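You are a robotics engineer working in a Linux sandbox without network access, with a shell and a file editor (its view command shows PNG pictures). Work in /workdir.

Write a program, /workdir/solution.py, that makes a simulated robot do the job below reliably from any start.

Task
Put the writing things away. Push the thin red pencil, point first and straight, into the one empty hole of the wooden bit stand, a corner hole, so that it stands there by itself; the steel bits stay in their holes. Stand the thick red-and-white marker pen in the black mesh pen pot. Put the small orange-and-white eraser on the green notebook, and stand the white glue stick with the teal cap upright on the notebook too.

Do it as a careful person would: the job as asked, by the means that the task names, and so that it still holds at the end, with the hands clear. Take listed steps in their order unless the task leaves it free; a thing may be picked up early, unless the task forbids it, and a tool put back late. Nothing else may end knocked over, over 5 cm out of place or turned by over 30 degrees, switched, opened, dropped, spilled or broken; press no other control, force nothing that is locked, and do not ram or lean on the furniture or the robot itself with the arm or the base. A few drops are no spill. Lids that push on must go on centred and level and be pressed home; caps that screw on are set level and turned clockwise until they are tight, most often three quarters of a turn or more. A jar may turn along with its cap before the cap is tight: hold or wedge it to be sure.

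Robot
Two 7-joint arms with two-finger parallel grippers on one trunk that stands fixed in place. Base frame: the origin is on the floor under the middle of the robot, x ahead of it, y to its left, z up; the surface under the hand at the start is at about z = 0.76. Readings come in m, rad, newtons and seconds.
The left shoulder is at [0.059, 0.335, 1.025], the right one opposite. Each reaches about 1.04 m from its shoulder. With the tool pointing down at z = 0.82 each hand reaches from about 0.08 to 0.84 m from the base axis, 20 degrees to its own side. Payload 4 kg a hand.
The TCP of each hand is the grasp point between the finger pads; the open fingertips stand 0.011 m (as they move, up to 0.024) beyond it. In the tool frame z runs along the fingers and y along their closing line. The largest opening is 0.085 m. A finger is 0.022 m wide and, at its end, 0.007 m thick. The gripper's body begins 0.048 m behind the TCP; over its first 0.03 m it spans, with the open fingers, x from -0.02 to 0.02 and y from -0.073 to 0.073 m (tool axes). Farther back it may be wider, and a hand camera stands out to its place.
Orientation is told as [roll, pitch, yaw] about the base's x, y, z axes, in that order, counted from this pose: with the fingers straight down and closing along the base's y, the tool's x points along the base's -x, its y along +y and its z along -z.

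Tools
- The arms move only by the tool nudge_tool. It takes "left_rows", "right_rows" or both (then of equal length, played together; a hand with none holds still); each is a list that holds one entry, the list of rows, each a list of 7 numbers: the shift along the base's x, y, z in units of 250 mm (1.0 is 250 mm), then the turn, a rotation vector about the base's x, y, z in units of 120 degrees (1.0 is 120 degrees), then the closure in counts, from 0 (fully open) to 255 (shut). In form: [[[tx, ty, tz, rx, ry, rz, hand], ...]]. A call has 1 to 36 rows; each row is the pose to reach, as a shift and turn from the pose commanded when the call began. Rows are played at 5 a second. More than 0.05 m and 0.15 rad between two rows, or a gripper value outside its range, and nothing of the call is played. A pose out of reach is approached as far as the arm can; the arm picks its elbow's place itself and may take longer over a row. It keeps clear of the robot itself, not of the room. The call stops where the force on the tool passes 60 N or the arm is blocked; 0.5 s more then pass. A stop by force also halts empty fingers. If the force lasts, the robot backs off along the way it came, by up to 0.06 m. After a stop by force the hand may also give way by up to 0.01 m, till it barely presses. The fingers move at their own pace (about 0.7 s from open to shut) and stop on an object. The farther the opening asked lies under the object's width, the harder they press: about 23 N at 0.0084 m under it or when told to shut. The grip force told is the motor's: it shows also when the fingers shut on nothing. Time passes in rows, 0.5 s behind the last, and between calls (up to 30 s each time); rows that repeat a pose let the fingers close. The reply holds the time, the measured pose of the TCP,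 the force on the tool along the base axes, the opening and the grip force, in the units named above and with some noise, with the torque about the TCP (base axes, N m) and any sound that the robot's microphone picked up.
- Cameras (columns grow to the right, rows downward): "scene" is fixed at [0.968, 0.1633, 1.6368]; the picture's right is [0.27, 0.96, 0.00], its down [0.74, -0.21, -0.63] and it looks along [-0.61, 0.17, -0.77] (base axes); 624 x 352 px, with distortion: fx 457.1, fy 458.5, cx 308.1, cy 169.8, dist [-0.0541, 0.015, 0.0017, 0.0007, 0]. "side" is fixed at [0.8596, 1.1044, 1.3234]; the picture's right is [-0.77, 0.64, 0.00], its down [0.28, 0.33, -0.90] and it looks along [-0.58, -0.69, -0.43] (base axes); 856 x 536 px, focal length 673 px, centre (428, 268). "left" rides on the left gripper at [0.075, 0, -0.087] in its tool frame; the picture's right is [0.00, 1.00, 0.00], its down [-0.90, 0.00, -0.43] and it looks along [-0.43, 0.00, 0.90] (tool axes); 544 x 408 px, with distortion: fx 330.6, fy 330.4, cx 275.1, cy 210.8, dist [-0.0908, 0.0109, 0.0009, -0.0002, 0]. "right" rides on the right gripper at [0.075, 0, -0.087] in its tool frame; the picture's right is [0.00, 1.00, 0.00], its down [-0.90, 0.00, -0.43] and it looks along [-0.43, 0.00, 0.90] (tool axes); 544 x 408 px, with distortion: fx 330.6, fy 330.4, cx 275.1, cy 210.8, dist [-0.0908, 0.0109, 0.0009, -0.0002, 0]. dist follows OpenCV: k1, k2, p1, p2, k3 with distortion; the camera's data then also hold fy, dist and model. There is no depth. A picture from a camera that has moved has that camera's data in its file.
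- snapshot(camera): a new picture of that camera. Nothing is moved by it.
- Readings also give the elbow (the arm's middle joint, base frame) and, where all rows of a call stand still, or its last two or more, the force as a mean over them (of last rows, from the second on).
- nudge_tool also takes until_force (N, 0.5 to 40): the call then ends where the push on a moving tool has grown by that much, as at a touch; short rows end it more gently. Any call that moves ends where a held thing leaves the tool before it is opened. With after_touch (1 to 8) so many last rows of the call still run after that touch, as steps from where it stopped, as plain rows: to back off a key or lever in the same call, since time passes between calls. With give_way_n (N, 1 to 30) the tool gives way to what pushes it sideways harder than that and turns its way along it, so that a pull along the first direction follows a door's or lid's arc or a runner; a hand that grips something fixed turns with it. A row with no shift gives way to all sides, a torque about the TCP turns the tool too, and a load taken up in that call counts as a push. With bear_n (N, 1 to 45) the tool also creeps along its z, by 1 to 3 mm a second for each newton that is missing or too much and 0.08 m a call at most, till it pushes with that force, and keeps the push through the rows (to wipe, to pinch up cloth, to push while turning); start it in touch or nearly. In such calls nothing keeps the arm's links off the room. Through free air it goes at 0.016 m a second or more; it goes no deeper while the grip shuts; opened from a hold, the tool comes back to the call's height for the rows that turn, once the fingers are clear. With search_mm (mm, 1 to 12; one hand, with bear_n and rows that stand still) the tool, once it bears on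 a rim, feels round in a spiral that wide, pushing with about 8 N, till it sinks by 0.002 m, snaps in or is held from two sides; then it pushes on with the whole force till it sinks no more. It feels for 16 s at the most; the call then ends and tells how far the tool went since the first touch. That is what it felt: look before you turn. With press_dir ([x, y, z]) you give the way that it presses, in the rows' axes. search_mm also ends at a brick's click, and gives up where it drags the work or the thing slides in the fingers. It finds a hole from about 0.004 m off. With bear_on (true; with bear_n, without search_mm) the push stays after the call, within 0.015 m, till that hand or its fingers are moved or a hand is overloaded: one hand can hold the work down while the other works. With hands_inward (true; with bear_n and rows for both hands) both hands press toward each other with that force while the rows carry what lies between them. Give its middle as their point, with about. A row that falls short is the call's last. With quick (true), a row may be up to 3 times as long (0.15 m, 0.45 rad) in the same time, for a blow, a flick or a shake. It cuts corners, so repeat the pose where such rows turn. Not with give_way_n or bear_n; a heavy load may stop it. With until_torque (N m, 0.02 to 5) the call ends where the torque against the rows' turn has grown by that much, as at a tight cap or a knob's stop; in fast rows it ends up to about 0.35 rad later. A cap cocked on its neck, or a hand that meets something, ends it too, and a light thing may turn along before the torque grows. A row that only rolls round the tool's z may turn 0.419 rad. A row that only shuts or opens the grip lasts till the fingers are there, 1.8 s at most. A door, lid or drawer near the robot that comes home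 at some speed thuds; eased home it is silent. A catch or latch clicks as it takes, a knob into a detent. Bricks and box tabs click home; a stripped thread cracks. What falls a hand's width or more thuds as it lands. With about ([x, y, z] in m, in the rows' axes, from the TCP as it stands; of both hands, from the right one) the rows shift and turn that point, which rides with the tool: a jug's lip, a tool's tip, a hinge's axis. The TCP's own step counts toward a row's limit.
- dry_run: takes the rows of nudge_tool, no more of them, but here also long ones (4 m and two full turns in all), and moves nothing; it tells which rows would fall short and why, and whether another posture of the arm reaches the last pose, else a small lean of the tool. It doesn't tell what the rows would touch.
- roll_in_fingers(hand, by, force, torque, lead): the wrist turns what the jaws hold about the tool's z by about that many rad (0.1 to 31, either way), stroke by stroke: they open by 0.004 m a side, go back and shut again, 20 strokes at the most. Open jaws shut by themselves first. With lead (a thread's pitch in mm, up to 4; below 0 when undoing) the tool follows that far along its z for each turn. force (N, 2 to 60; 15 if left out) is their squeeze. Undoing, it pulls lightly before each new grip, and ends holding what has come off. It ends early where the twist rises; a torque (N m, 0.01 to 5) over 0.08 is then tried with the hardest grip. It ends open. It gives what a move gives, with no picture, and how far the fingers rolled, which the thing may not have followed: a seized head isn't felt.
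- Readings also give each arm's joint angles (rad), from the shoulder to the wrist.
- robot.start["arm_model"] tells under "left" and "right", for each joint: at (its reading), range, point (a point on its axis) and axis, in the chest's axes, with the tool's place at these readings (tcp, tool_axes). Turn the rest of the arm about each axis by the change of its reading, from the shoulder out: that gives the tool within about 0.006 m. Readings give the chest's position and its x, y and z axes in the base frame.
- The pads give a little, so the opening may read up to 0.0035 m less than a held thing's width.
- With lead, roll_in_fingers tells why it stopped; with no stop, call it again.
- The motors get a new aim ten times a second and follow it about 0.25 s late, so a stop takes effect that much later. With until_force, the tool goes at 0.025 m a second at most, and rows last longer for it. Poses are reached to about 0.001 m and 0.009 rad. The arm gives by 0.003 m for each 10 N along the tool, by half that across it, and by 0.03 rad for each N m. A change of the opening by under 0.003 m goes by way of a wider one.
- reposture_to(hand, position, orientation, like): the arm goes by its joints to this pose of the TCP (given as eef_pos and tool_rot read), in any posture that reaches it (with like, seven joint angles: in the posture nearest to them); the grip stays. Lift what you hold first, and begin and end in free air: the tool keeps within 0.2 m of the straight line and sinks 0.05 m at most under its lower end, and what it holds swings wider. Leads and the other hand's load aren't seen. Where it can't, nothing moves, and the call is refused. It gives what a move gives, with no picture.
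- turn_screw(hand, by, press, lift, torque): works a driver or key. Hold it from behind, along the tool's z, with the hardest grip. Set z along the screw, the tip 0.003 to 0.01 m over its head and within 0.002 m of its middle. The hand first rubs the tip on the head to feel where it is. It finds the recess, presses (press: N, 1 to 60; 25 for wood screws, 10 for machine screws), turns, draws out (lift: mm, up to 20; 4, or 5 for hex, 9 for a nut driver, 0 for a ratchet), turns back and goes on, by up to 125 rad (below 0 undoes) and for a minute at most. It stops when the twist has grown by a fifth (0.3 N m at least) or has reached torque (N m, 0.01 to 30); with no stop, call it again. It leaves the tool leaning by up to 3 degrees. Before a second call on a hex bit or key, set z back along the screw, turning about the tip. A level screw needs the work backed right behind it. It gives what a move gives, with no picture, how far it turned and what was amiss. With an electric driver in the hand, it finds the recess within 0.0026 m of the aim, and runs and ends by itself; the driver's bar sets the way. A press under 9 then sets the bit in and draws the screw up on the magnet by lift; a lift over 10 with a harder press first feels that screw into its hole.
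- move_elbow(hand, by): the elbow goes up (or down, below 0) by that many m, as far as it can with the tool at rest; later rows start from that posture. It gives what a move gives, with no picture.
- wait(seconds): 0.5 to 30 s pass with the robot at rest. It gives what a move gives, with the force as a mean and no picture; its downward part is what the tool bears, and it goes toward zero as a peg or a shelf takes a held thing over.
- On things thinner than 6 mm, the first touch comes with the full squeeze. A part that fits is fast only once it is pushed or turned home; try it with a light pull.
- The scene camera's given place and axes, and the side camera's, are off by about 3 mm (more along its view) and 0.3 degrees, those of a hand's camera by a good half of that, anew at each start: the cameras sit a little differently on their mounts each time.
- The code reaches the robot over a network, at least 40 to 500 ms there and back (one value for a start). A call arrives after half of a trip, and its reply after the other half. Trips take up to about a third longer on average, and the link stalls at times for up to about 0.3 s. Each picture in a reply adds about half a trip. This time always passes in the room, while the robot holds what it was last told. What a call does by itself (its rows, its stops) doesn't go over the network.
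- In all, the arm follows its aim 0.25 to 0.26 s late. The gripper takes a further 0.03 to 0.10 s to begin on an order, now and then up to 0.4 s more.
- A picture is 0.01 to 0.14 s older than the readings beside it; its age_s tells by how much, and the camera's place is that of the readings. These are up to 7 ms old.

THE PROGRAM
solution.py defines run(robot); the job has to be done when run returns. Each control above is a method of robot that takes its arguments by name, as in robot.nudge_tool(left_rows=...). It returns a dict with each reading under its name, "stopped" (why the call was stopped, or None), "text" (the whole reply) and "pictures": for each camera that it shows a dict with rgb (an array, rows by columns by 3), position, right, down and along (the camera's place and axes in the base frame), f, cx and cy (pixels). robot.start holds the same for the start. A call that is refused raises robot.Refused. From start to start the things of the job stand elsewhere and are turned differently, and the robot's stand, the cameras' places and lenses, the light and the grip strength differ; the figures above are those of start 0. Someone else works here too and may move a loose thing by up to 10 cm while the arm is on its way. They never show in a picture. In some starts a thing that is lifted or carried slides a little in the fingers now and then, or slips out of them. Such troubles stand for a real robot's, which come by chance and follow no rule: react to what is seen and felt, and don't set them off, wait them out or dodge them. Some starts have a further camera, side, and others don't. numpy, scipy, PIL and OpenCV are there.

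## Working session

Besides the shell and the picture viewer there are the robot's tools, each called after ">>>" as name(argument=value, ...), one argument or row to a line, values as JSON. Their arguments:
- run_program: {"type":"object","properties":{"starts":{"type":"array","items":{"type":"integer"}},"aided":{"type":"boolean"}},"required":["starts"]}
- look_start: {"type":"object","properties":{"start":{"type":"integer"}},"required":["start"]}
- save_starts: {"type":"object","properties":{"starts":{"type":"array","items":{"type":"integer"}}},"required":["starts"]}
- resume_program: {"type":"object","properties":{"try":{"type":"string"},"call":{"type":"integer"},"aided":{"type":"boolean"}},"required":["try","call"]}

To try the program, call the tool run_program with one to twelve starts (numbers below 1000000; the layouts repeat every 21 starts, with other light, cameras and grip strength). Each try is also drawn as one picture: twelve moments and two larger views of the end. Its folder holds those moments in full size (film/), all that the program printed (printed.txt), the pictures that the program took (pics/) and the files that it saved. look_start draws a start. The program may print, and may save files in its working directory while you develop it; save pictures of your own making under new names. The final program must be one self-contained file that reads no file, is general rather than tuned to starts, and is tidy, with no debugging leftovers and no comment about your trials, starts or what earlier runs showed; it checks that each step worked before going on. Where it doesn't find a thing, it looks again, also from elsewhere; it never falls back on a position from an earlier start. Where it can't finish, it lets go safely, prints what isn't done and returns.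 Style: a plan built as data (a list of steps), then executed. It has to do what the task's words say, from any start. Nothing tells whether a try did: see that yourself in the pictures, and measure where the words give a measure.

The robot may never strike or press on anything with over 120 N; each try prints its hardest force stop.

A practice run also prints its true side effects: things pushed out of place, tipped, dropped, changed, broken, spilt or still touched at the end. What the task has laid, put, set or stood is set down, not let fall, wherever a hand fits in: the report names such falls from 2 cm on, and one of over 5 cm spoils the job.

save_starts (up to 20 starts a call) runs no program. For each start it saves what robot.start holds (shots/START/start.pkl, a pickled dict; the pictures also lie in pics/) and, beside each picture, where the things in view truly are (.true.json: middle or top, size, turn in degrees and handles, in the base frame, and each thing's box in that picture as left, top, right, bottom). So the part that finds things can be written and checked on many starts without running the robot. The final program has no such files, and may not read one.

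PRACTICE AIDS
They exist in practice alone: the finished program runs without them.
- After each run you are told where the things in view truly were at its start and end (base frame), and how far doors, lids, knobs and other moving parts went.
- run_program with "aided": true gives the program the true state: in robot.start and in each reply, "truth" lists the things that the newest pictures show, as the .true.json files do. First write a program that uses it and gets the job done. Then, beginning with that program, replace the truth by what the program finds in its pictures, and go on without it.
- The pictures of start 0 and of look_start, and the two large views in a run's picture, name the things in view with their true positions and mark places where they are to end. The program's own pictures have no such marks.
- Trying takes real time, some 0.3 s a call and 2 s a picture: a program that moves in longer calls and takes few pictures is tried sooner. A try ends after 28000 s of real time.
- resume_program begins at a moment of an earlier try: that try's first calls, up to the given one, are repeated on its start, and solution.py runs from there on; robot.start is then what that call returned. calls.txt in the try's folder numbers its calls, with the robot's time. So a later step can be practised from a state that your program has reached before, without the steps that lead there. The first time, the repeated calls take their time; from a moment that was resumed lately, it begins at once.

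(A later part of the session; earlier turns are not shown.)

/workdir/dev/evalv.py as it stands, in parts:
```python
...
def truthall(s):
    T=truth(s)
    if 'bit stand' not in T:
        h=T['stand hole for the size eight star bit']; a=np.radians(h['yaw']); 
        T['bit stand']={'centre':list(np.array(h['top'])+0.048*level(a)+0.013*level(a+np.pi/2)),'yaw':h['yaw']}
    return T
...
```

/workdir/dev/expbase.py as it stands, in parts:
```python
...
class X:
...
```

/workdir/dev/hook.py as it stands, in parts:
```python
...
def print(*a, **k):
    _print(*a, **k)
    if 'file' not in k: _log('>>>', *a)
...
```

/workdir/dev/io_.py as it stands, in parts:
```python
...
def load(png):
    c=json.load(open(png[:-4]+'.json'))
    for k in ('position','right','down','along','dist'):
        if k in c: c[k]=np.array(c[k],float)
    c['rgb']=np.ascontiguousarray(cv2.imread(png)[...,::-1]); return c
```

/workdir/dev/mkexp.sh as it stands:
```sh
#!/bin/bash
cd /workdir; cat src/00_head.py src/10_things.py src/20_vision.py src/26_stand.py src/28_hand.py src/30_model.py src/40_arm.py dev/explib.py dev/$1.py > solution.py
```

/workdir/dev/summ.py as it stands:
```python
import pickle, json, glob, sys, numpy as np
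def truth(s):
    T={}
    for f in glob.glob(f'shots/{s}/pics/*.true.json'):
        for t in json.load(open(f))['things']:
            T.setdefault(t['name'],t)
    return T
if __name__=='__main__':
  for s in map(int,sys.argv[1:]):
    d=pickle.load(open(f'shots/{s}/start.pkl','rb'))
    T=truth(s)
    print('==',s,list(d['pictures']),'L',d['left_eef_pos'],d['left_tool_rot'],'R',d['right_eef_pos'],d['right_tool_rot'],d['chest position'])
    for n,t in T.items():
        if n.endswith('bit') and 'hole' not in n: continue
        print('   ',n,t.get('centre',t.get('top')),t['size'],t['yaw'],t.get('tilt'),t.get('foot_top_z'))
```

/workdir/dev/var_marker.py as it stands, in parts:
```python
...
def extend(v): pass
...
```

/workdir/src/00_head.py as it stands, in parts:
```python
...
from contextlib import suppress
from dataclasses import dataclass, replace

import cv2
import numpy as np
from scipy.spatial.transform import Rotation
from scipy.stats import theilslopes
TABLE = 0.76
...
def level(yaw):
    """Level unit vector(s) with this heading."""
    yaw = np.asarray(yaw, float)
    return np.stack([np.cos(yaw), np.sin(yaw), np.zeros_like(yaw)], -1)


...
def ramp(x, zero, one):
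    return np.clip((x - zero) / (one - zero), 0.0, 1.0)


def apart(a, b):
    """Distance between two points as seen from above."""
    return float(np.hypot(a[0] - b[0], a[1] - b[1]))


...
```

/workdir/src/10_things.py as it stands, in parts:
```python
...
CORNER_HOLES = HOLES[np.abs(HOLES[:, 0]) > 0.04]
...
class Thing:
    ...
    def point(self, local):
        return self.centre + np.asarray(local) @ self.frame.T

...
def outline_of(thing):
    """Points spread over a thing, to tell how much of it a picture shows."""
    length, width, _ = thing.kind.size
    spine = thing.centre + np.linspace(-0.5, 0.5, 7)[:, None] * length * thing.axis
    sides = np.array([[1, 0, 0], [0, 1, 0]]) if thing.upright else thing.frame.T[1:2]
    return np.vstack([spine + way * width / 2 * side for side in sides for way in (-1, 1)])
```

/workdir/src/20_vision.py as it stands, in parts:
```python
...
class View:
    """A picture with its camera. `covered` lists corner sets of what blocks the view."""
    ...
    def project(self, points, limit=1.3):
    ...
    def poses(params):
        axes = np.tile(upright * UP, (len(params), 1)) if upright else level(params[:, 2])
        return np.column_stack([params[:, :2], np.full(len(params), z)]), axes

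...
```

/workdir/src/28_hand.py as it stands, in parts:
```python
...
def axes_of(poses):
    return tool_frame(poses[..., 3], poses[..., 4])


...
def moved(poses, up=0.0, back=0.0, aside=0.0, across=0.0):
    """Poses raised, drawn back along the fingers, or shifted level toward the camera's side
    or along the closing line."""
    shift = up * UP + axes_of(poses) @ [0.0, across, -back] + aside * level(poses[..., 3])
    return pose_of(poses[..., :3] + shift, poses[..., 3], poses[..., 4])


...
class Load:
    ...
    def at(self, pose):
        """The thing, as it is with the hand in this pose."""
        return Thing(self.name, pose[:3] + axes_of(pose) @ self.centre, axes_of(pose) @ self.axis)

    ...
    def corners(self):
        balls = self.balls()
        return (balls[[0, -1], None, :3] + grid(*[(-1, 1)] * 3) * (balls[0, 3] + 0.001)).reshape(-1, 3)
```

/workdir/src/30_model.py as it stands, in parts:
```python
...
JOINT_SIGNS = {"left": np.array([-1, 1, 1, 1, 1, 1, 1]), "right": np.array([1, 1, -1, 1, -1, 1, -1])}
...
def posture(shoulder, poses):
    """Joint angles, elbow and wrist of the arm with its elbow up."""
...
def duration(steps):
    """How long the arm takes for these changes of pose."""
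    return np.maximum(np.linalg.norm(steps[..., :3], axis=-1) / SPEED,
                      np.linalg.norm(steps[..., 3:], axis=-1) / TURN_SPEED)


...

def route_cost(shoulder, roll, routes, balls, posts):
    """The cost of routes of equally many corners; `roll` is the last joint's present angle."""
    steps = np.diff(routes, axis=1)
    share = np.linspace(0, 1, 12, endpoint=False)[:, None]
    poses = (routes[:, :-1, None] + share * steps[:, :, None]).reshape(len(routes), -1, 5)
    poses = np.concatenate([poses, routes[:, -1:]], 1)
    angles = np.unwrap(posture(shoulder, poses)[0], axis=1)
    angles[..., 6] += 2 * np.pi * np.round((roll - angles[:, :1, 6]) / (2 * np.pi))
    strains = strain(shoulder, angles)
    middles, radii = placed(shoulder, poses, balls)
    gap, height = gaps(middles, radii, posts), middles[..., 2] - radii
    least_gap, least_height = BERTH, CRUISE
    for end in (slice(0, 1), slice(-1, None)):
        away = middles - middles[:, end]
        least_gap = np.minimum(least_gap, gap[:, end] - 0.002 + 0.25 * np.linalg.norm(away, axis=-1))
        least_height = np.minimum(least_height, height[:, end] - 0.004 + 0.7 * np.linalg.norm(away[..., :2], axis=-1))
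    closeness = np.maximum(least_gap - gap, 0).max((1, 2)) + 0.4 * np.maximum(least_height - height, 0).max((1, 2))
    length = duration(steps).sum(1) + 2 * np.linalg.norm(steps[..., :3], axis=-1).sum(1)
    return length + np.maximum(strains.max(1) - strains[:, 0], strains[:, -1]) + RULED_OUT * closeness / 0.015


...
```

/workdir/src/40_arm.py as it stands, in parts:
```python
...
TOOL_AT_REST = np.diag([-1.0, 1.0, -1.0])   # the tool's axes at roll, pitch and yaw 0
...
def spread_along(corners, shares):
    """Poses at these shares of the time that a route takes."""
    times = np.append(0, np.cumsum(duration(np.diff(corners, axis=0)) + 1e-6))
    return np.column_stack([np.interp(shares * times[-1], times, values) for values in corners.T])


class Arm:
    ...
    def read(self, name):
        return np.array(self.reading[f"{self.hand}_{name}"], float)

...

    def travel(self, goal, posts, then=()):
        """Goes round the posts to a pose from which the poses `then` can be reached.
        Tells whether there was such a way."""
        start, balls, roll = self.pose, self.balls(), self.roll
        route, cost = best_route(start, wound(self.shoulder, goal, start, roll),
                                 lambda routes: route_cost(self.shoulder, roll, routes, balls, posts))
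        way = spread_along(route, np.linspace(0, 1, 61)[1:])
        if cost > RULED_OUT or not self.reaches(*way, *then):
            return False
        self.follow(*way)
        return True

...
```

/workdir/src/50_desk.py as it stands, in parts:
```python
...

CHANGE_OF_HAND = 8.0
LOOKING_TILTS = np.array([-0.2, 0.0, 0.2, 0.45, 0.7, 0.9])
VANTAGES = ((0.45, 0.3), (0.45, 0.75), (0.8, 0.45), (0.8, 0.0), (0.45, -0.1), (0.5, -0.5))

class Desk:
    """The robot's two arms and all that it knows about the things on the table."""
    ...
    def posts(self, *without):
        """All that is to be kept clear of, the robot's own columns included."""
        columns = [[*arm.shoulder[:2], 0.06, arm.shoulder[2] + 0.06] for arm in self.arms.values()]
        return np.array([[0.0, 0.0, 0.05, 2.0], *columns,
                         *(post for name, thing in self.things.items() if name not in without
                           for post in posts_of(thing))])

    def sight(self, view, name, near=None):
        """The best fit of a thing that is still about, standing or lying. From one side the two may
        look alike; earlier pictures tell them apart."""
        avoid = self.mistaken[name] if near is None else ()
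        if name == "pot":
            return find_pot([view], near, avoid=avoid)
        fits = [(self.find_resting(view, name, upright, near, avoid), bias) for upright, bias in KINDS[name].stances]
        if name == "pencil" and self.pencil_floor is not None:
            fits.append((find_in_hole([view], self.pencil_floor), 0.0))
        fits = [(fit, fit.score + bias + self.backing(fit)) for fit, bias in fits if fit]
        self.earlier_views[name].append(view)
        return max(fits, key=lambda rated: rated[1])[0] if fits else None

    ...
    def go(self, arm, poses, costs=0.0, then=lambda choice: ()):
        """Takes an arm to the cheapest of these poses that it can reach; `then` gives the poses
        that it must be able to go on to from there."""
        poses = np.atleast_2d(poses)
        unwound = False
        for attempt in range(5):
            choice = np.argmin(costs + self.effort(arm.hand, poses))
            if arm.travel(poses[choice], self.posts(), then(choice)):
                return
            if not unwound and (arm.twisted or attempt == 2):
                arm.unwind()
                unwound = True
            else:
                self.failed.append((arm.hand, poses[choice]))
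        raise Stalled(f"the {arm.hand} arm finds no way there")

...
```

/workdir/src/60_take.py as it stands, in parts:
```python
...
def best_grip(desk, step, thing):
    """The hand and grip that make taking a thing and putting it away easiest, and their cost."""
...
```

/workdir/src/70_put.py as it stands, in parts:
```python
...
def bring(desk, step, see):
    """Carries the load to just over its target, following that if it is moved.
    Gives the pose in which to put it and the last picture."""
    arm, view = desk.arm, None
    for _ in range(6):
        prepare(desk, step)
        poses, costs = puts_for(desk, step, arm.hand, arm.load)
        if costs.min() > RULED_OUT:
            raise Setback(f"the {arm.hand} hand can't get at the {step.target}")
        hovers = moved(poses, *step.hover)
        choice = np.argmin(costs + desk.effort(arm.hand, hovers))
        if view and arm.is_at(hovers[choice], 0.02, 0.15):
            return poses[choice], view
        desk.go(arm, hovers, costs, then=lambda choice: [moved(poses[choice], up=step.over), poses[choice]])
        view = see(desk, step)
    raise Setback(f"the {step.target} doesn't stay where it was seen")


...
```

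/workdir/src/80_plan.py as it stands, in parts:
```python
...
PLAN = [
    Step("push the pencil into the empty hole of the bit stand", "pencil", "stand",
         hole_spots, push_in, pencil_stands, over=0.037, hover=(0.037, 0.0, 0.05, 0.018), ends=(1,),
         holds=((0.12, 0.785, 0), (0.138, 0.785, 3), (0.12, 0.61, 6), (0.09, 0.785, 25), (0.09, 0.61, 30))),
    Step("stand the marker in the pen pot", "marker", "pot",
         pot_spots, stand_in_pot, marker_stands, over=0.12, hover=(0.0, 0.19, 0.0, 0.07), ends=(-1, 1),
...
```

View /workdir/view/m.png

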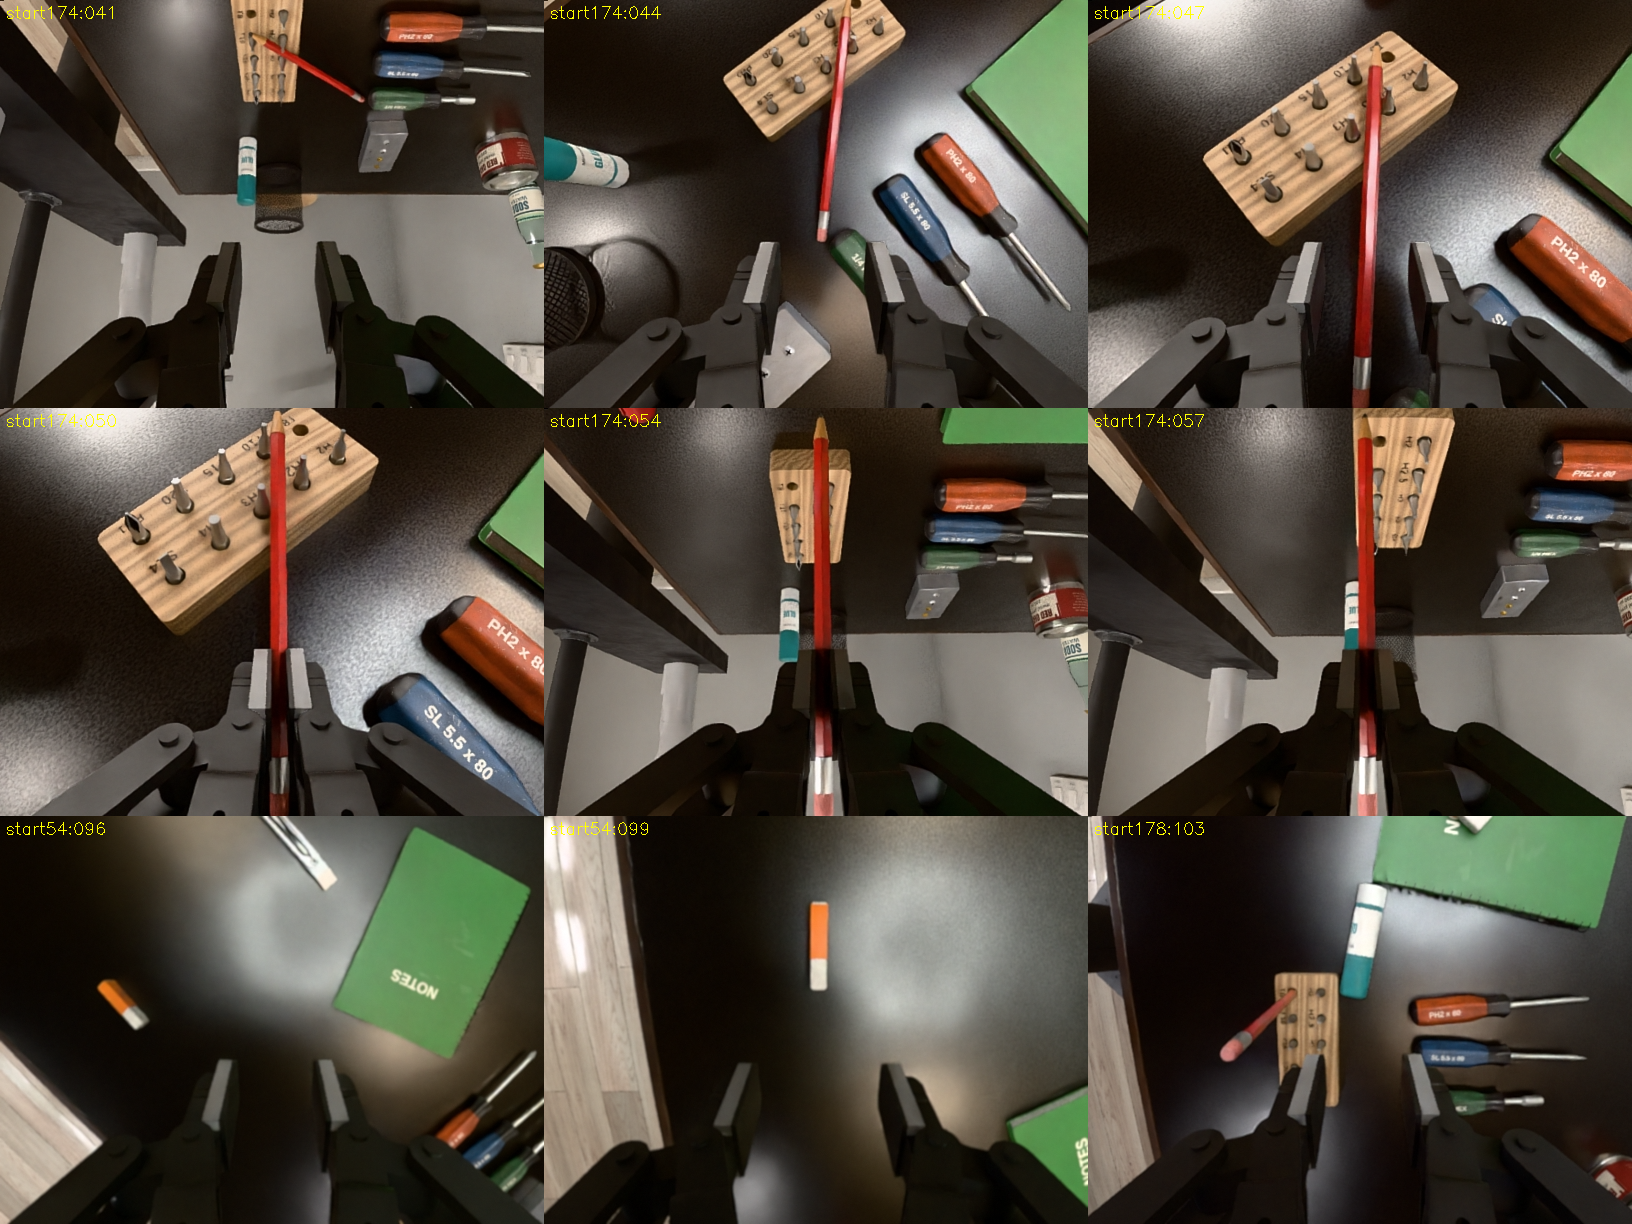

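```bash
cd /workdir && cat dev/slips.py; python3 dev/slips.py 039 040 041 042 044 045 2>&1 | cut -c1-170 | tail -70
```

```text
import sys,glob,re,numpy as np
for d in sorted(glob.glob('/workdir/runs/0[2-9]*_start*')):
    if int(d.split('/')[-1][:3])<int(sys.argv[1]): continue
    try: L=open(d+'/log.txt').read().splitlines()
    except Exception: continue
    for i,l in enumerate(L):
        m=re.match(r'>>>\s+(?:and )?the (\w+) slipped',l)
        if not m: continue
        mv=[x for x in L[:i] if re.match(r'#\d+ t[\d.]+ nudge',x)]
        g=lambda x:(float(re.search(r' t([\d.]+) ',x)[1]),np.array(re.search(r' p\[([^\]]*)\]',x)[1].split(),float),*map(int,re.search(r' y(-?\d+) t(-?\d+)',x).groups()))
        t,p,y,tl=g(mv[-1]); t0,p0,y0,tl0=g(mv[-2])
        shut=[x for x in mv if ' n1 ' in x][-1]; ts,ps,*_=g(shut)
        tr=next((x for x in L[i:] if f'TRUTH {m[1]}' in x or '>>>' in x and x is not l),'')
        e=re.search(r'-> \[([^\]]*)\] yaw \S+>(\S+) tilt',tr); 
        q=np.array(e[1].split(),float) if e else None
        row=re.search(r'row (\d+)',mv[-1])
        print(d.split('/')[-1],m[1],f'{t-ts:4.1f}s after grip, moved {np.linalg.norm((p-ps)[:2]):.2f} h {p[2]-.76:.2f} yaw {y} tilt {tl}', f'end-hand {np.round((q-p)[:2],2)} z {q[2]} from pick {np.round((q-ps)[:2],2)}' if e else 'stayed')
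039_start125 marker  1.4s after grip, moved 0.00 h 0.07 yaw 44 tilt 45 end-hand [-0.06 -0.22] z 0.968 from pick [-0.06 -0.22]
039_start130 marker  4.6s after grip, moved 0.14 h 0.25 yaw 45 tilt -7 end-hand [-0.14  0.1 ] z 0.008 from pick [-0.24  0.  ]
040_start119 marker  1.6s after grip, moved 0.00 h 0.07 yaw 44 tilt 26 end-hand [0.04 0.04] z 0.769 from pick [0.04 0.04]
040_start120 pencil  1.6s after grip, moved 0.00 h 0.07 yaw -135 tilt 45 end-hand [-0.04 -0.04] z 0.764 from pick [-0.04 -0.04]
040_start120 pencil  4.2s after grip, moved 0.02 h 0.21 yaw -123 tilt 2 end-hand [-0.03  0.02] z 0.764 from pick [-0.01  0.01]
040_start120 pencil  4.0s after grip, moved 0.04 h 0.16 yaw -122 tilt 10 end-hand [-0.    0.03] z 0.764 from pick [-0.01 -0.01]
040_start125 pencil  4.6s after grip, moved 0.18 h 0.36 yaw -174 tilt -23 end-hand [ 0.19 -0.05] z 0.764 from pick [0.04 0.05]
040_start130 marker  4.0s after grip, moved 0.06 h 0.21 yaw 51 tilt 7 end-hand [0.08 0.04] z 0.77 from pick [0.02 0.03]
040_start130 marker  3.9s after grip, moved 0.04 h 0.22 yaw 49 tilt 11 end-hand [0.06 0.06] z 0.77 from pick [0.03 0.03]
040_start130 eraser 10.7s after grip, moved 0.48 h 0.05 yaw -22 tilt 34 end-hand [ 0.01 -0.  ] z 0.779 from pick [ 0.03 -0.48]
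040_start35 marker  5.4s after grip, moved 0.23 h 0.21 yaw 75 tilt -64 end-hand [-0.03 -0.16] z 0.769 from pick [-0.19 -0.32]
040_start35 eraser  8.5s after grip, moved 0.29 h 0.05 yaw -52 tilt 34 end-hand [-0.01 -0.02] z 0.779 from pick [ 0.1  -0.29]
040_start4 pencil  4.3s after grip, moved 0.07 h 0.21 yaw -132 tilt 7 end-hand [-0.01  0.02] z 0.764 from pick [-0.02 -0.05]
040_start4 marker  4.0s after grip, moved 0.06 h 0.22 yaw 50 tilt 4 end-hand [0.04 0.01] z 0.77 from pick [-0.02 -0.01]
040_start4 marker  4.3s after grip, moved 0.10 h 0.23 yaw 58 tilt -5 end-hand [-0.05 -0.01] z 0.77 from pick [-0.06 -0.1 ]
040_start4 eraser  4.7s after grip, moved 0.30 h 0.20 yaw 1 tilt 34 end-hand [0.04 0.16] z 0.766 from pick [-0.01 -0.14]
040_start53 marker  1.4s after grip, moved 0.00 h 0.07 yaw -84 tilt 45 end-hand [ 0.01 -0.06] z 0.769 from pick [ 0.01 -0.06]
040_start53 glue  5.3s after grip, moved 0.44 h 0.27 yaw 4 tilt 20 end-hand [-0.03 -0.13] z 0.773 from pick [0.17 0.27]
040_start54 marker  8.8s after grip, moved 0.38 h 0.27 yaw 75 tilt -44 end-hand [-0.   -0.02] z 0.827 from pick [ 0.11 -0.38]
040_start54 eraser  4.5s after grip, moved 0.31 h 0.23 yaw 30 tilt 17 end-hand [-0.09  0.12] z 0.766 from pick [ 0.1  -0.11]
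040_start7 eraser  4.4s after grip, moved 0.16 h 0.19 yaw -37 tilt 49 end-hand [ 0.01 -0.  ] z 0.766 from pick [-0.1  -0.12]
041_start120 marker  1.4s after grip, moved 0.00 h 0.07 yaw 44 tilt 26 end-hand [-0.   -0.17] z 0.915 from pick [-0.   -0.17]
041_start125 marker  8.3s after grip, moved 0.35 h 0.25 yaw 75 tilt -45 end-hand [ 0.19 -0.01] z 0.77 from pick [ 0.03 -0.32]
041_start125 eraser  4.2s after grip, moved 0.22 h 0.22 yaw -25 tilt 33 end-hand [0.02 0.14] z 0.766 from pick [ 0.04 -0.08]
041_start125 glue  1.3s after grip, moved 0.00 h 0.07 yaw 31 tilt 17 end-hand [0.   0.04] z 0.773 from pick [0.   0.04]
041_start35 marker  3.8s after grip, moved 0.10 h 0.20 yaw 63 tilt -9 end-hand [-0.    0.04] z 0.768 from pick [-0.07 -0.04]
041_start35 marker  5.8s after grip, moved 0.19 h 0.20 yaw -17 tilt 14 end-hand [-0.23  0.15] z 0.009 from pick [-0.31 -0.02]
041_start4 eraser  4.7s after grip, moved 0.36 h 0.21 yaw -6 tilt 34 end-hand [0.03 0.17] z 0.766 from pick [-0.03 -0.18]
041_start4 eraser  4.4s after grip, moved 0.23 h 0.22 yaw -17 tilt 33 end-hand [0.03 0.15] z 0.766 from pick [-0.01 -0.08]
041_start53 marker  3.6s after grip, moved 0.06 h 0.18 yaw 74 tilt 30 end-hand [0.04 0.08] z 0.769 from pick [-0.    0.03]
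041_start54 pencil  4.2s after grip, moved 0.07 h 0.20 yaw -60 tilt 28 end-hand [-0.05 -0.09] z 0.764 from pick [ 0.   -0.04]
041_start54 marker  5.5s after grip, moved 0.22 h 0.30 yaw -2 tilt -2 end-hand [-0.03  0.01] z 0.769 from pick [-0.05 -0.21]
041_start54 marker 15.8s after grip, moved 0.47 h 0.20 yaw 75 tilt -45 end-hand [-0.01 -0.03] z 0.831 from pick [ 0.01 -0.5 ]
041_start7 glue  5.4s after grip, moved 0.37 h 0.25 yaw 5 tilt 21 end-hand [-0.2  -0.12] z 0.773 from pick [0.14 0.04]
042_start8 eraser  1.6s after grip, moved 0.00 h 0.07 yaw 55 tilt 55 end-hand [0.01 0.02] z 0.766 from pick [0.01 0.02]
042_start8 eraser  5.0s after grip, moved 0.19 h 0.22 yaw -32 tilt 34 end-hand [-0.02  0.08] z 0.766 from pick [ 0.02 -0.1 ]
044_start162 pencil  0.0s after grip, moved 0.00 h 0.16 yaw -148 tilt -45 end-hand [-0.07  0.03] z 0.764 from pick [-0.07  0.03]
044_start166 glue  7.6s after grip, moved 0.56 h 0.14 yaw -16 tilt 40 end-hand [-0.08  0.02] z 0.821 from pick [0.43 0.24]
044_start167 eraser  4.6s after grip, moved 0.20 h 0.21 yaw -15 tilt 33 end-hand [0.01 0.14] z 0.766 from pick [ 0.01 -0.06]
044_start172 eraser  5.0s after grip, moved 0.20 h 0.16 yaw 26 tilt 35 end-hand [0.04 0.16] z 0.766 from pick [-0.   -0.03]
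044_start172 eraser  5.8s after grip, moved 0.41 h 0.22 yaw -17 tilt 34 end-hand [0.03 0.13] z 0.766 from pick [-0.04 -0.28]
044_start172 eraser  9.2s after grip, moved 0.06 h 0.07 yaw -50 tilt 48 end-hand [-0.    0.01] z 0.779 from pick [-0.06 -0.02]
045_start125 marker 10.3s after grip, moved 0.35 h 0.23 yaw 75 tilt -45 end-hand [-0.   -0.03] z 0.829 from pick [-0.16 -0.34]
045_start125 eraser  3.8s after grip, moved 0.17 h 0.20 yaw -15 tilt 33 end-hand [-0.    0.15] z 0.766 from pick [ 0.04 -0.02]
045_start172 eraser 10.1s after grip, moved 0.48 h 0.07 yaw -19 tilt 34 end-hand [-0.04  0.02] z 0.779 from pick [-0.03 -0.47]
045_start172 glue 10.4s after grip, moved 0.59 h 0.14 yaw 40 tilt 55 end-hand [0. 0.] z 0.821 from pick [0.58 0.12]
045_start174 pencil  1.6s after grip, moved 0.00 h 0.06 yaw -91 tilt 45 end-hand [-0.   -0.04] z 0.764 from pick [ 0.   -0.04]
045_start174 pencil  9.2s after grip, moved 0.22 h 0.18 yaw 90 tilt -45 end-hand [ 0.04 -0.14] z 0.778 from pick [0.16 0.05]
045_start176 marker  1.4s after grip, moved 0.00 h 0.07 yaw 43 tilt 45 end-hand [-0.11 -0.26] z 0.964 from pick [-0.11 -0.26]
045_start176 eraser  1.4s after grip, moved 0.00 h 0.07 yaw 56 tilt 35 end-hand [-0.02 -0.16] z 0.966 from pick [-0.02 -0.16]
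045_start178 glue  9.2s after grip, moved 0.49 h 0.25 yaw 50 tilt 40 end-hand [-0.08 -0.02] z 0.773 from pick [0.15 0.41]
045_start178 glue 11.1s after grip, moved 0.43 h 0.33 yaw -84 tilt -14 end-hand [0.15 0.04] z 0.013 from pick [ 0.1  -0.39]
045_start54 pencil  1.7s after grip, moved 0.00 h 0.06 yaw -89 tilt 45 end-hand [ 0.   -0.04] z 0.764 from pick [ 0.   -0.04]
045_start54 eraser  4.1s after grip, moved 0.22 h 0.20 yaw 46 tilt 18 end-hand [-0.11  0.13] z 0.771 from pick [ 0.03 -0.04]
```

View /workdir/runs/045_start178/film.png

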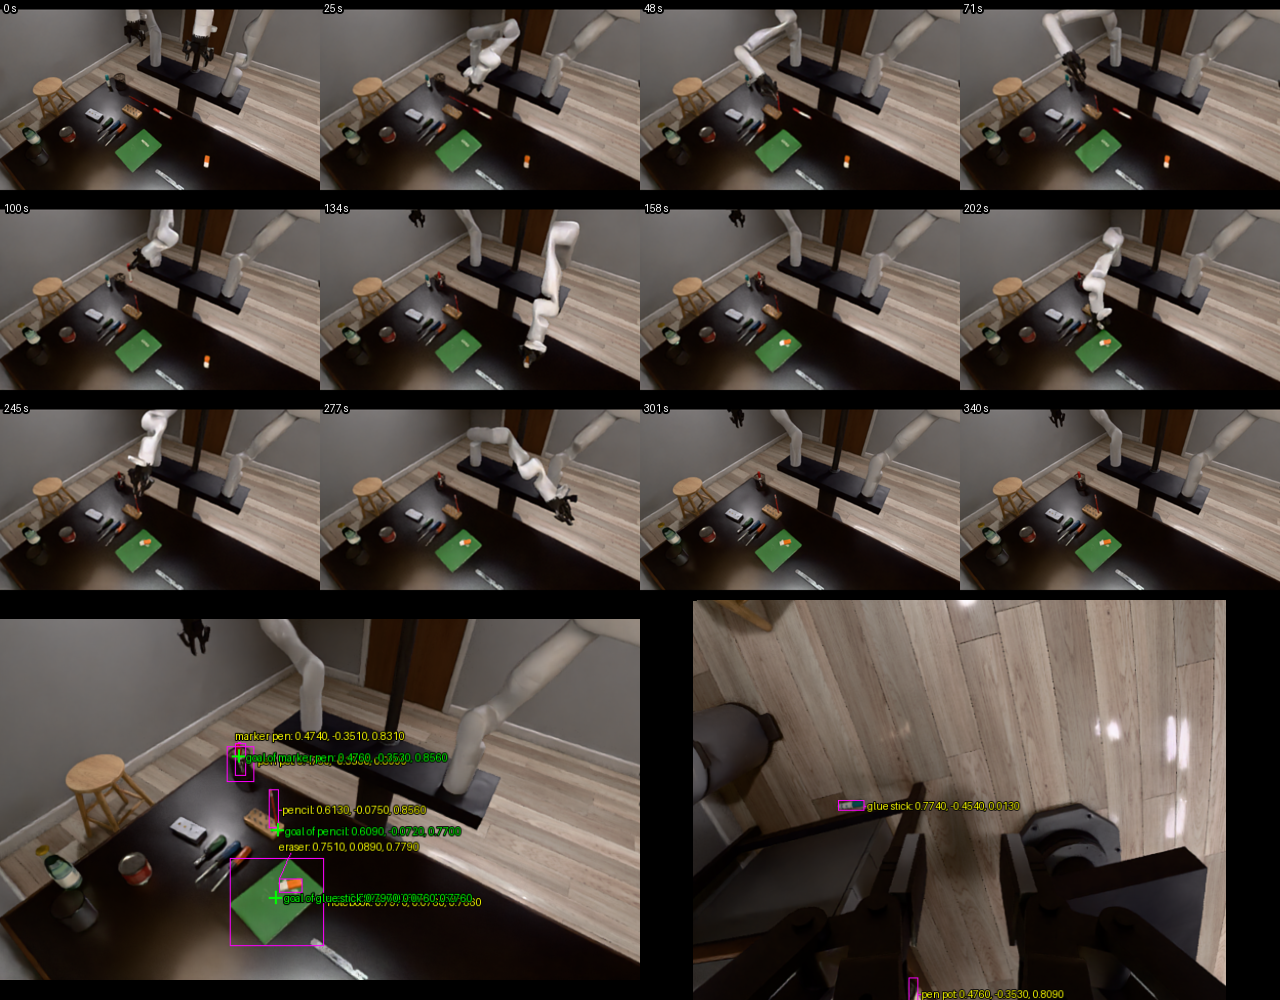

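```bash
cd /workdir && cat dev/mc.py; cat dev/evalv.py | head -30; python3 - <<'EOF'
import sys,pickle,cv2,numpy as np
sys.path.insert(0,'/workdir/dev'); import os
exec(''.join(open(f'/workdir/src/{f}').read() for f in sorted(os.listdir('/workdir/src'))))
from evalv import truthall
ims=[]
for s in (0,3,10):
    st=pickle.load(open(f'/workdir/shots/{s}/start.pkl','rb')); T=truthall(s)['bit stand']; a=np.radians(T['yaw']+90)
    v=View(st['pictures']['scene']); X,Y=np.meshgrid(np.arange(-0.4,0.8,0.003),np.arange(-0.6,1.1,0.003))
    P=np.array([*T['centre'][:2],0.76])+X[...,None]*level(a)+Y[...,None]*level(a+np.pi/2)
    im=cv2.remap(v.rgb,v.project(P).astype(np.float32),None,cv2.INTER_LINEAR)[...,::-1].copy()
    for g in np.arange(-0.4,0.8,0.1): cv2.line(im,(int((g+0.4)/0.003),0),(int((g+0.4)/0.003),10),(0,255,255))
    for g in np.arange(-0.6,1.1,0.1): cv2.line(im,(0,int((g+0.6)/0.003)),(10,int((g+0.6)/0.003)),(0,255,255))
    ims.append(im)
cv2.imwrite('/workdir/view/t.png',np.hstack(ims))
EOF
```

```text
# Monte Carlo: is there a grip when one thing is displaced / turned?
import sys,os,time,pickle; sys.path.insert(0,'dev')
from evalv import truthall, starts
exec(''.join(open(f'src/{f}').read() for f in sorted(os.listdir('src'))))
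class R: pass
rng=np.random.default_rng(int(sys.argv[2]) if len(sys.argv)>2 else 0); turn='turn' in sys.argv[1]
tot={s.thing:[] for s in PLAN}
for s in range(21):
    r=R(); r.start=pickle.load(open(f'shots/{s}/start.pkl','rb')); T=truthall(s); d=Desk(r)
    d.hole=CORNER_HOLES[np.argmin([apart(p,T['stand hole for the size eight star bit']['top']) for p in d.things['stand'].point(CORNER_HOLES)])]
    out=f'{s:2d}'
    for st in PLAN:
        t0=d.things[st.thing]; cs=[best_grip(d,st,t0)[1]]
        while len(cs)<7:
            t=replace(t0,centre=t0.centre+rng.uniform(0.03,0.1)*level(rng.uniform(-4,4)))
            if turn and not t.upright: t=replace(t,axis=level(rng.uniform(-4,4)))
            p=np.array(posts_of(t)); others=d.posts(st.thing)
            if (np.hypot(p[:,None,0]-others[:,0],p[:,None,1]-others[:,1])-p[:,None,2]-others[:,2]).min()<0.012: continue
            d.things[st.thing]=t; cs.append(best_grip(d,st,t)[1])
        d.things[st.thing]=t0
        tot[st.thing]+=cs[1:]; out+=f' | {st.thing[0]} {cs[0]:3.0f} '+''.join('X' if c>100 else '+' if c>30 else '.' for c in cs[1:])
        if st.thing=='pencil': d.things['pencil']=Thing('pencil',hole_spots(d,st)[0,:3]+0.086*UP,-UP)
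        elif st.thing=='marker': d.things['marker']=Thing('marker',np.append(d.things['pot'].centre[:2],0.831),UP)
        else: d.things.pop(st.thing)
    print(out,flush=True)
print({k:round(float(np.mean(np.array(v)>100)),2) for k,v in tot.items()})
import sys,os,time; sys.path.insert(0,'dev')
from summ import *
exec(''.join(open(f'src/{f}').read() for f in sorted(os.listdir('src')) if f<'29'))
NAMES={'pencil':'pencil','marker':'marker pen','glue':'glue stick','eraser':'eraser','notebook':'notebook','stand':'bit stand'}
def starts(): return sorted(int(s) for s in os.listdir('shots'))
def truthall(s):
    T=truth(s)
    if 'bit stand' not in T:
        h=T['stand hole for the size eight star bit']; a=np.radians(h['yaw']); 
        T['bit stand']={'centre':list(np.array(h['top'])+0.048*level(a)+0.013*level(a+np.pi/2)),'yaw':h['yaw']}
    return T
if __name__=='__main__':
    names=sys.argv[1].split(','); res=[]
    for s in starts()[::int(sys.argv[2]) if len(sys.argv)>2 else 1]:
        d=pickle.load(open(f'shots/{s}/start.pkl','rb')); T=truthall(s)
        for cam,c in d['pictures'].items():
            v=View(c)
            for n in names:
                t0=time.time(); f=find(v,n,upright=n=='glue'); dt=time.time()-t0
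                t=T[NAMES[n]]; ty=np.radians(t['yaw'])+(np.pi/2 if n=='notebook' else 0)
                if f is None: res.append((n,cam,s,0,9,0,dt,0,0)); continue
                dy=wrap(f.yaw-ty) if n in('pencil','marker','eraser') else wrap(2*(f.yaw-ty))/2 if n!='glue' else 0
                res.append((n,cam,s,f.score,apart(f.centre,t['centre']),np.degrees(dy),dt,*f.centre[:2]))
    for n in names:
        for cam in ('left','right','scene','side'):
            r=[x for x in res if x[0]==n and x[1]==cam]; g=[x for x in r if x[4]<0.035]; b=[x for x in r if x[4]>=0.035]
            gg=[x for x in g if x[3]>0.62]
            p=lambda a,q,k=2:' '.join(f'{y:.{k}f}' for y in np.percentile(a,q)) if len(a) else '-'
            print(f'{n:8s} {cam:5s} good {len(g):2d}/{len(r)} score',p([x[3] for x in g],[0,10,50]),'| err mm',p([x[4]*1e3 for x in gg],[50,90,100],1),'yaw',p([abs(x[5]) for x in gg],[50,90,100],1),'| false',[(x[2],round(x[3],2)) for x in sorted(b,key=lambda x:-x[3])[:3]],'t',p([x[6] for x in r],[50,100]))
```

View /workdir/view/t.png

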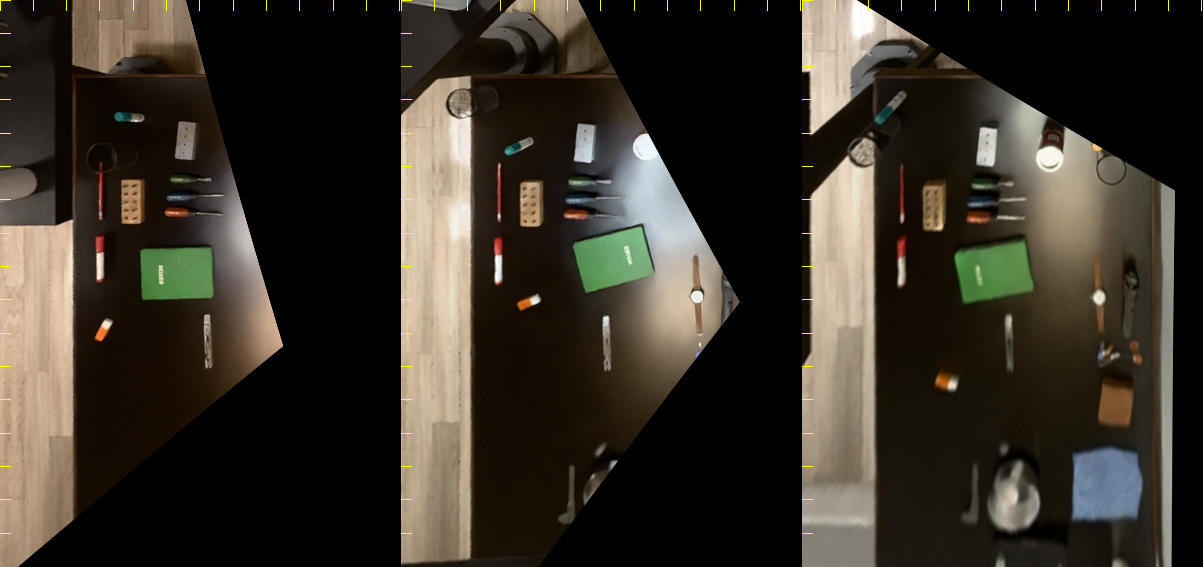

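```bash
cd /workdir && cat > dev/carry.py <<'EOF'
# planned carries on the 21 layouts: time, and exposure to the table's edges
import sys,os,time,pickle; sys.path.insert(0,'dev')
from evalv import truthall, starts
exec(''.join(open(f'src/{f}').read() for f in sorted(os.listdir('src'))))
from scipy.stats import norm
from multiprocessing import Pool
cv2.setNumThreads(1)
for a in sys.argv[1:]: exec(a)
class R: pass
def one(s):
    r=R(); r.start=pickle.load(open(f'shots/{s}/start.pkl','rb')); T=truthall(s); d=Desk(r)
    B=T['bit stand']; a=np.radians(B['yaw']+90); F=np.array([level(a),level(a+np.pi/2)])
    d.hole=CORNER_HOLES[np.argmin([apart(p,T['stand hole for the size eight star bit']['top']) for p in d.things['stand'].point(CORNER_HOLES)])]
    out={}
    for st in PLAN:
        t=d.things[st.thing]; g,c=best_grip(d,st,t); arm=d.arm=d.arms[g.hand]; d.things.pop(st.thing)
        state={}
        def setpose(p):
            arm.reading=dict(arm.reading); h=arm.hand
            arm.reading[h+'_eef_pos']=p[:3]; arm.reading[h+'_tool_rot']=Rotation.from_matrix(axes_of(p)@TOOL_AT_REST).as_euler('xyz')
            arm.reading[h+'_joint angles']=JOINT_SIGNS[h]*posture(arm.shoulder,p)[0]
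        way=[]
        def follow(*poses):
            cs=arm.corners(poses); T_=duration(np.diff(cs,axis=0)).sum(); n=int(T_/0.1)+1
            way.extend(spread_along(cs,np.linspace(0,1,n))); way.extend([cs[-1]]*12); setpose(cs[-1])
        arm.follow=follow; arm.reaches=lambda *p:True; arm.unwind=lambda:None
        setpose(moved(g.pose,up=0.04)); arm.load=g.load
        d.sure.add('pot')
        try:
            pose,_=bring(d,st,lambda *a:True); d.go(arm,moved(pose,up=st.over))
        except Setback as e: print(s,st.thing,e); pose=way[-1]
        W=np.array(way); C=W[:,:3]+axes_of(W)@g.load.centre; L=(C-B['centre'])@F.T
        edge=np.minimum(L[:,0]+0.18,L[:,1]+0.38); h=C[:,2]-TABLE
        risk=norm.cdf(-edge/(0.03+0.35*h))
        if st.thing=='marker': risk*=np.linalg.norm((C-d.things['pot'].centre)[:,:2],axis=1)>0.025
        out[st.thing]=(len(W)*0.1,risk.sum()*0.1,edge.min(),h.max(),h.mean(),np.column_stack([L,h]),g.hand,pose)
        arm.load=None; setpose(moved(pose,back=0.08,up=0.03)); del arm.follow
        d.things[st.thing]=g.load.at(pose)
    return out
with Pool(2) as p: O=p.map(one,range(21))
im=np.full((430,1400,3),255,np.uint8)
for k,st in enumerate(PLAN):
    A=np.array([o[st.thing][:5] for o in O]); print(f'{st.thing:7} time {A[:,0].mean():.1f} max {A[:,0].max():.1f} risk {A[:,1].mean():.2f} max {A[:,1].max():.2f} edge min {A[:,2].min():.2f} med {np.median(A[:,2]):.2f} top {A[:,3].mean():.2f} max {A[:,3].max():.2f} mean h {A[:,4].mean():.2f}',''.join(o[st.thing][6][0] for o in O))
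    px=lambda L:np.column_stack([350*k+(L[:,0]+0.35)*400,(L[:,1]+0.45)*400]).astype(np.int32)
    cv2.polylines(im,[px(np.array([[-0.18,0.6],[-0.18,-0.38],[0.5,-0.38]]))],False,(0,0,0),2); cv2.polylines(im,[px(np.array([[-.028,-.064],[.028,-.064],[.028,.064],[-.028,.064]]))],True,(0,140,200),2)
    for o in O:
        L=o[st.thing][5]; P=px(L)
        for p,q,h in zip(P,P[1:],L[:,2]): cv2.line(im,tuple(map(int,p)),tuple(map(int,q)),(int(255*(1-min(h/0.3,1))),0,int(255*min(h/0.3,1))),1)
cv2.imwrite('view/c.png',im)
EOF
time python3 dev/carry.py
```

```text
pencil  time 6.3 max 8.4 risk 0.32 max 1.01 edge min 0.02 med 0.08 top 0.17 max 0.21 mean h 0.14 lllllllllllllllllllll
marker  time 6.2 max 8.3 risk 0.90 max 1.68 edge min -0.01 med 0.04 top 0.22 max 0.26 mean h 0.18 lllllllllllllllllllll
eraser  time 4.7 max 5.6 risk 0.10 max 0.33 edge min 0.02 med 0.08 top 0.21 max 0.24 mean h 0.13 lllllllllllllllllllll
glue    time 5.6 max 6.3 risk 0.19 max 0.76 edge min 0.01 med 0.08 top 0.24 max 0.28 mean h 0.18 lllrllllllrlllllllrll
real	0m55.617s
user	1m31.095s
sys	0m2.127s
```

View /workdir/view/c.png

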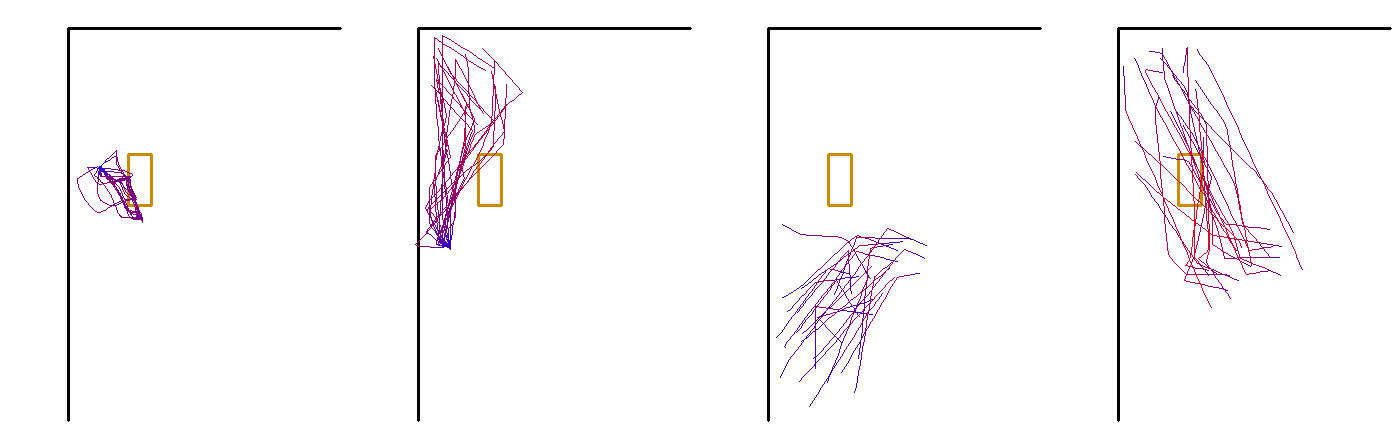

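```bash
cd /workdir && cp -r src dev/src_045 && python3 - <<'EOF'
import sys; sys.path.insert(0,'dev'); from ed import *
sub('src/00_head.py','from scipy.spatial.transform','from scipy.spatial import ConvexHull\nfrom scipy.spatial.transform')
M='src/30_model.py'
sub(M,'''def route_cost(shoulder, roll, routes, balls, posts):
    """The cost of routes of equally many corners; `roll` is the last joint's present angle."""
''','''def route_cost(shoulder, roll, routes, balls, posts, hazard):
    """The cost of routes of equally many corners; `roll` is the last joint's present angle,
    and `hazard` gives the further cost of a second spent at a pose."""
''')
sub(M,'''    length = duration(steps).sum(1) + 2 * np.linalg.norm(steps[..., :3], axis=-1).sum(1)
''','''    length = (duration(np.diff(poses, axis=1)) * (1 + hazard(poses[:, 1:]))).sum(1)
    length += 2 * np.linalg.norm(steps[..., :3], axis=-1).sum(1)
''')
A='src/40_arm.py'
sub(A,'def travel(self, goal, posts, then=()):','def travel(self, goal, posts, hazard, then=()):')
sub(A,'roll, routes, balls, posts))','roll, routes, balls, posts, hazard))')
D='src/50_desk.py'
sub(D,'''arm.travel(poses[choice], self.posts(), then(choice))''','''arm.travel(poses[choice], self.posts(), partial(self.hazard, arm.load), then(choice))''')
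sub('src/00_head.py','from dataclasses import dataclass, replace\n','from dataclasses import dataclass, replace\nfrom functools import partial\n')
sub(D,'''    def sight(self, view, name, near=None):''','''    def hazard(self, load, poses):
        """The cost of a second with a load at these poses. The table surely reaches as far as the things
        that were found on it; what falls near that border may bounce off."""
        if not load:
            return 0.0
        ground = np.vstack([outline_of(thing)[:, :2] for thing in self.first_seen.values()])
        sides = ConvexHull(ground).equations
        centres = poses[..., :3] + axes_of(poses) @ load.centre
        beyond = (centres[..., :2] @ sides[:, :2].T + sides[:, 2]).max(-1)
        return HAZARD * ramp(beyond + 0.4 * (centres[..., 2] - TABLE), -0.06, 0.16) ** 2

    def sight(self, view, name, near=None):''')
sub(D,'CHANGE_OF_HAND = 8.0\n','CHANGE_OF_HAND = 8.0\nHAZARD = 8.0\n')
T='src/70_put.py'
sub(T,'''        hovers = moved(poses, *step.hover)
''','''        hovers = moved(poses, *step.hover)
        costs += 3 * desk.hazard(arm.load, hovers)
''')
EOF
time python3 dev/carry.py
```

```text
pencil  time 6.5 max 8.8 risk 0.21 max 0.78 edge min 0.06 med 0.08 top 0.18 max 0.22 mean h 0.14 lllllllllllllllllllll
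marker  time 7.3 max 9.7 risk 0.53 max 1.18 edge min 0.03 med 0.07 top 0.22 max 0.28 mean h 0.18 lllllllllllllllllllll
eraser  time 4.8 max 5.7 risk 0.09 max 0.33 edge min 0.02 med 0.08 top 0.22 max 0.24 mean h 0.13 lllllllllllllllllllll
glue    time 5.6 max 6.5 risk 0.19 max 0.59 edge min 0.01 med 0.09 top 0.25 max 0.29 mean h 0.18 lllrllllllrlllllllrll
real	0m55.873s
user	1m30.162s
sys	0m2.264s
```

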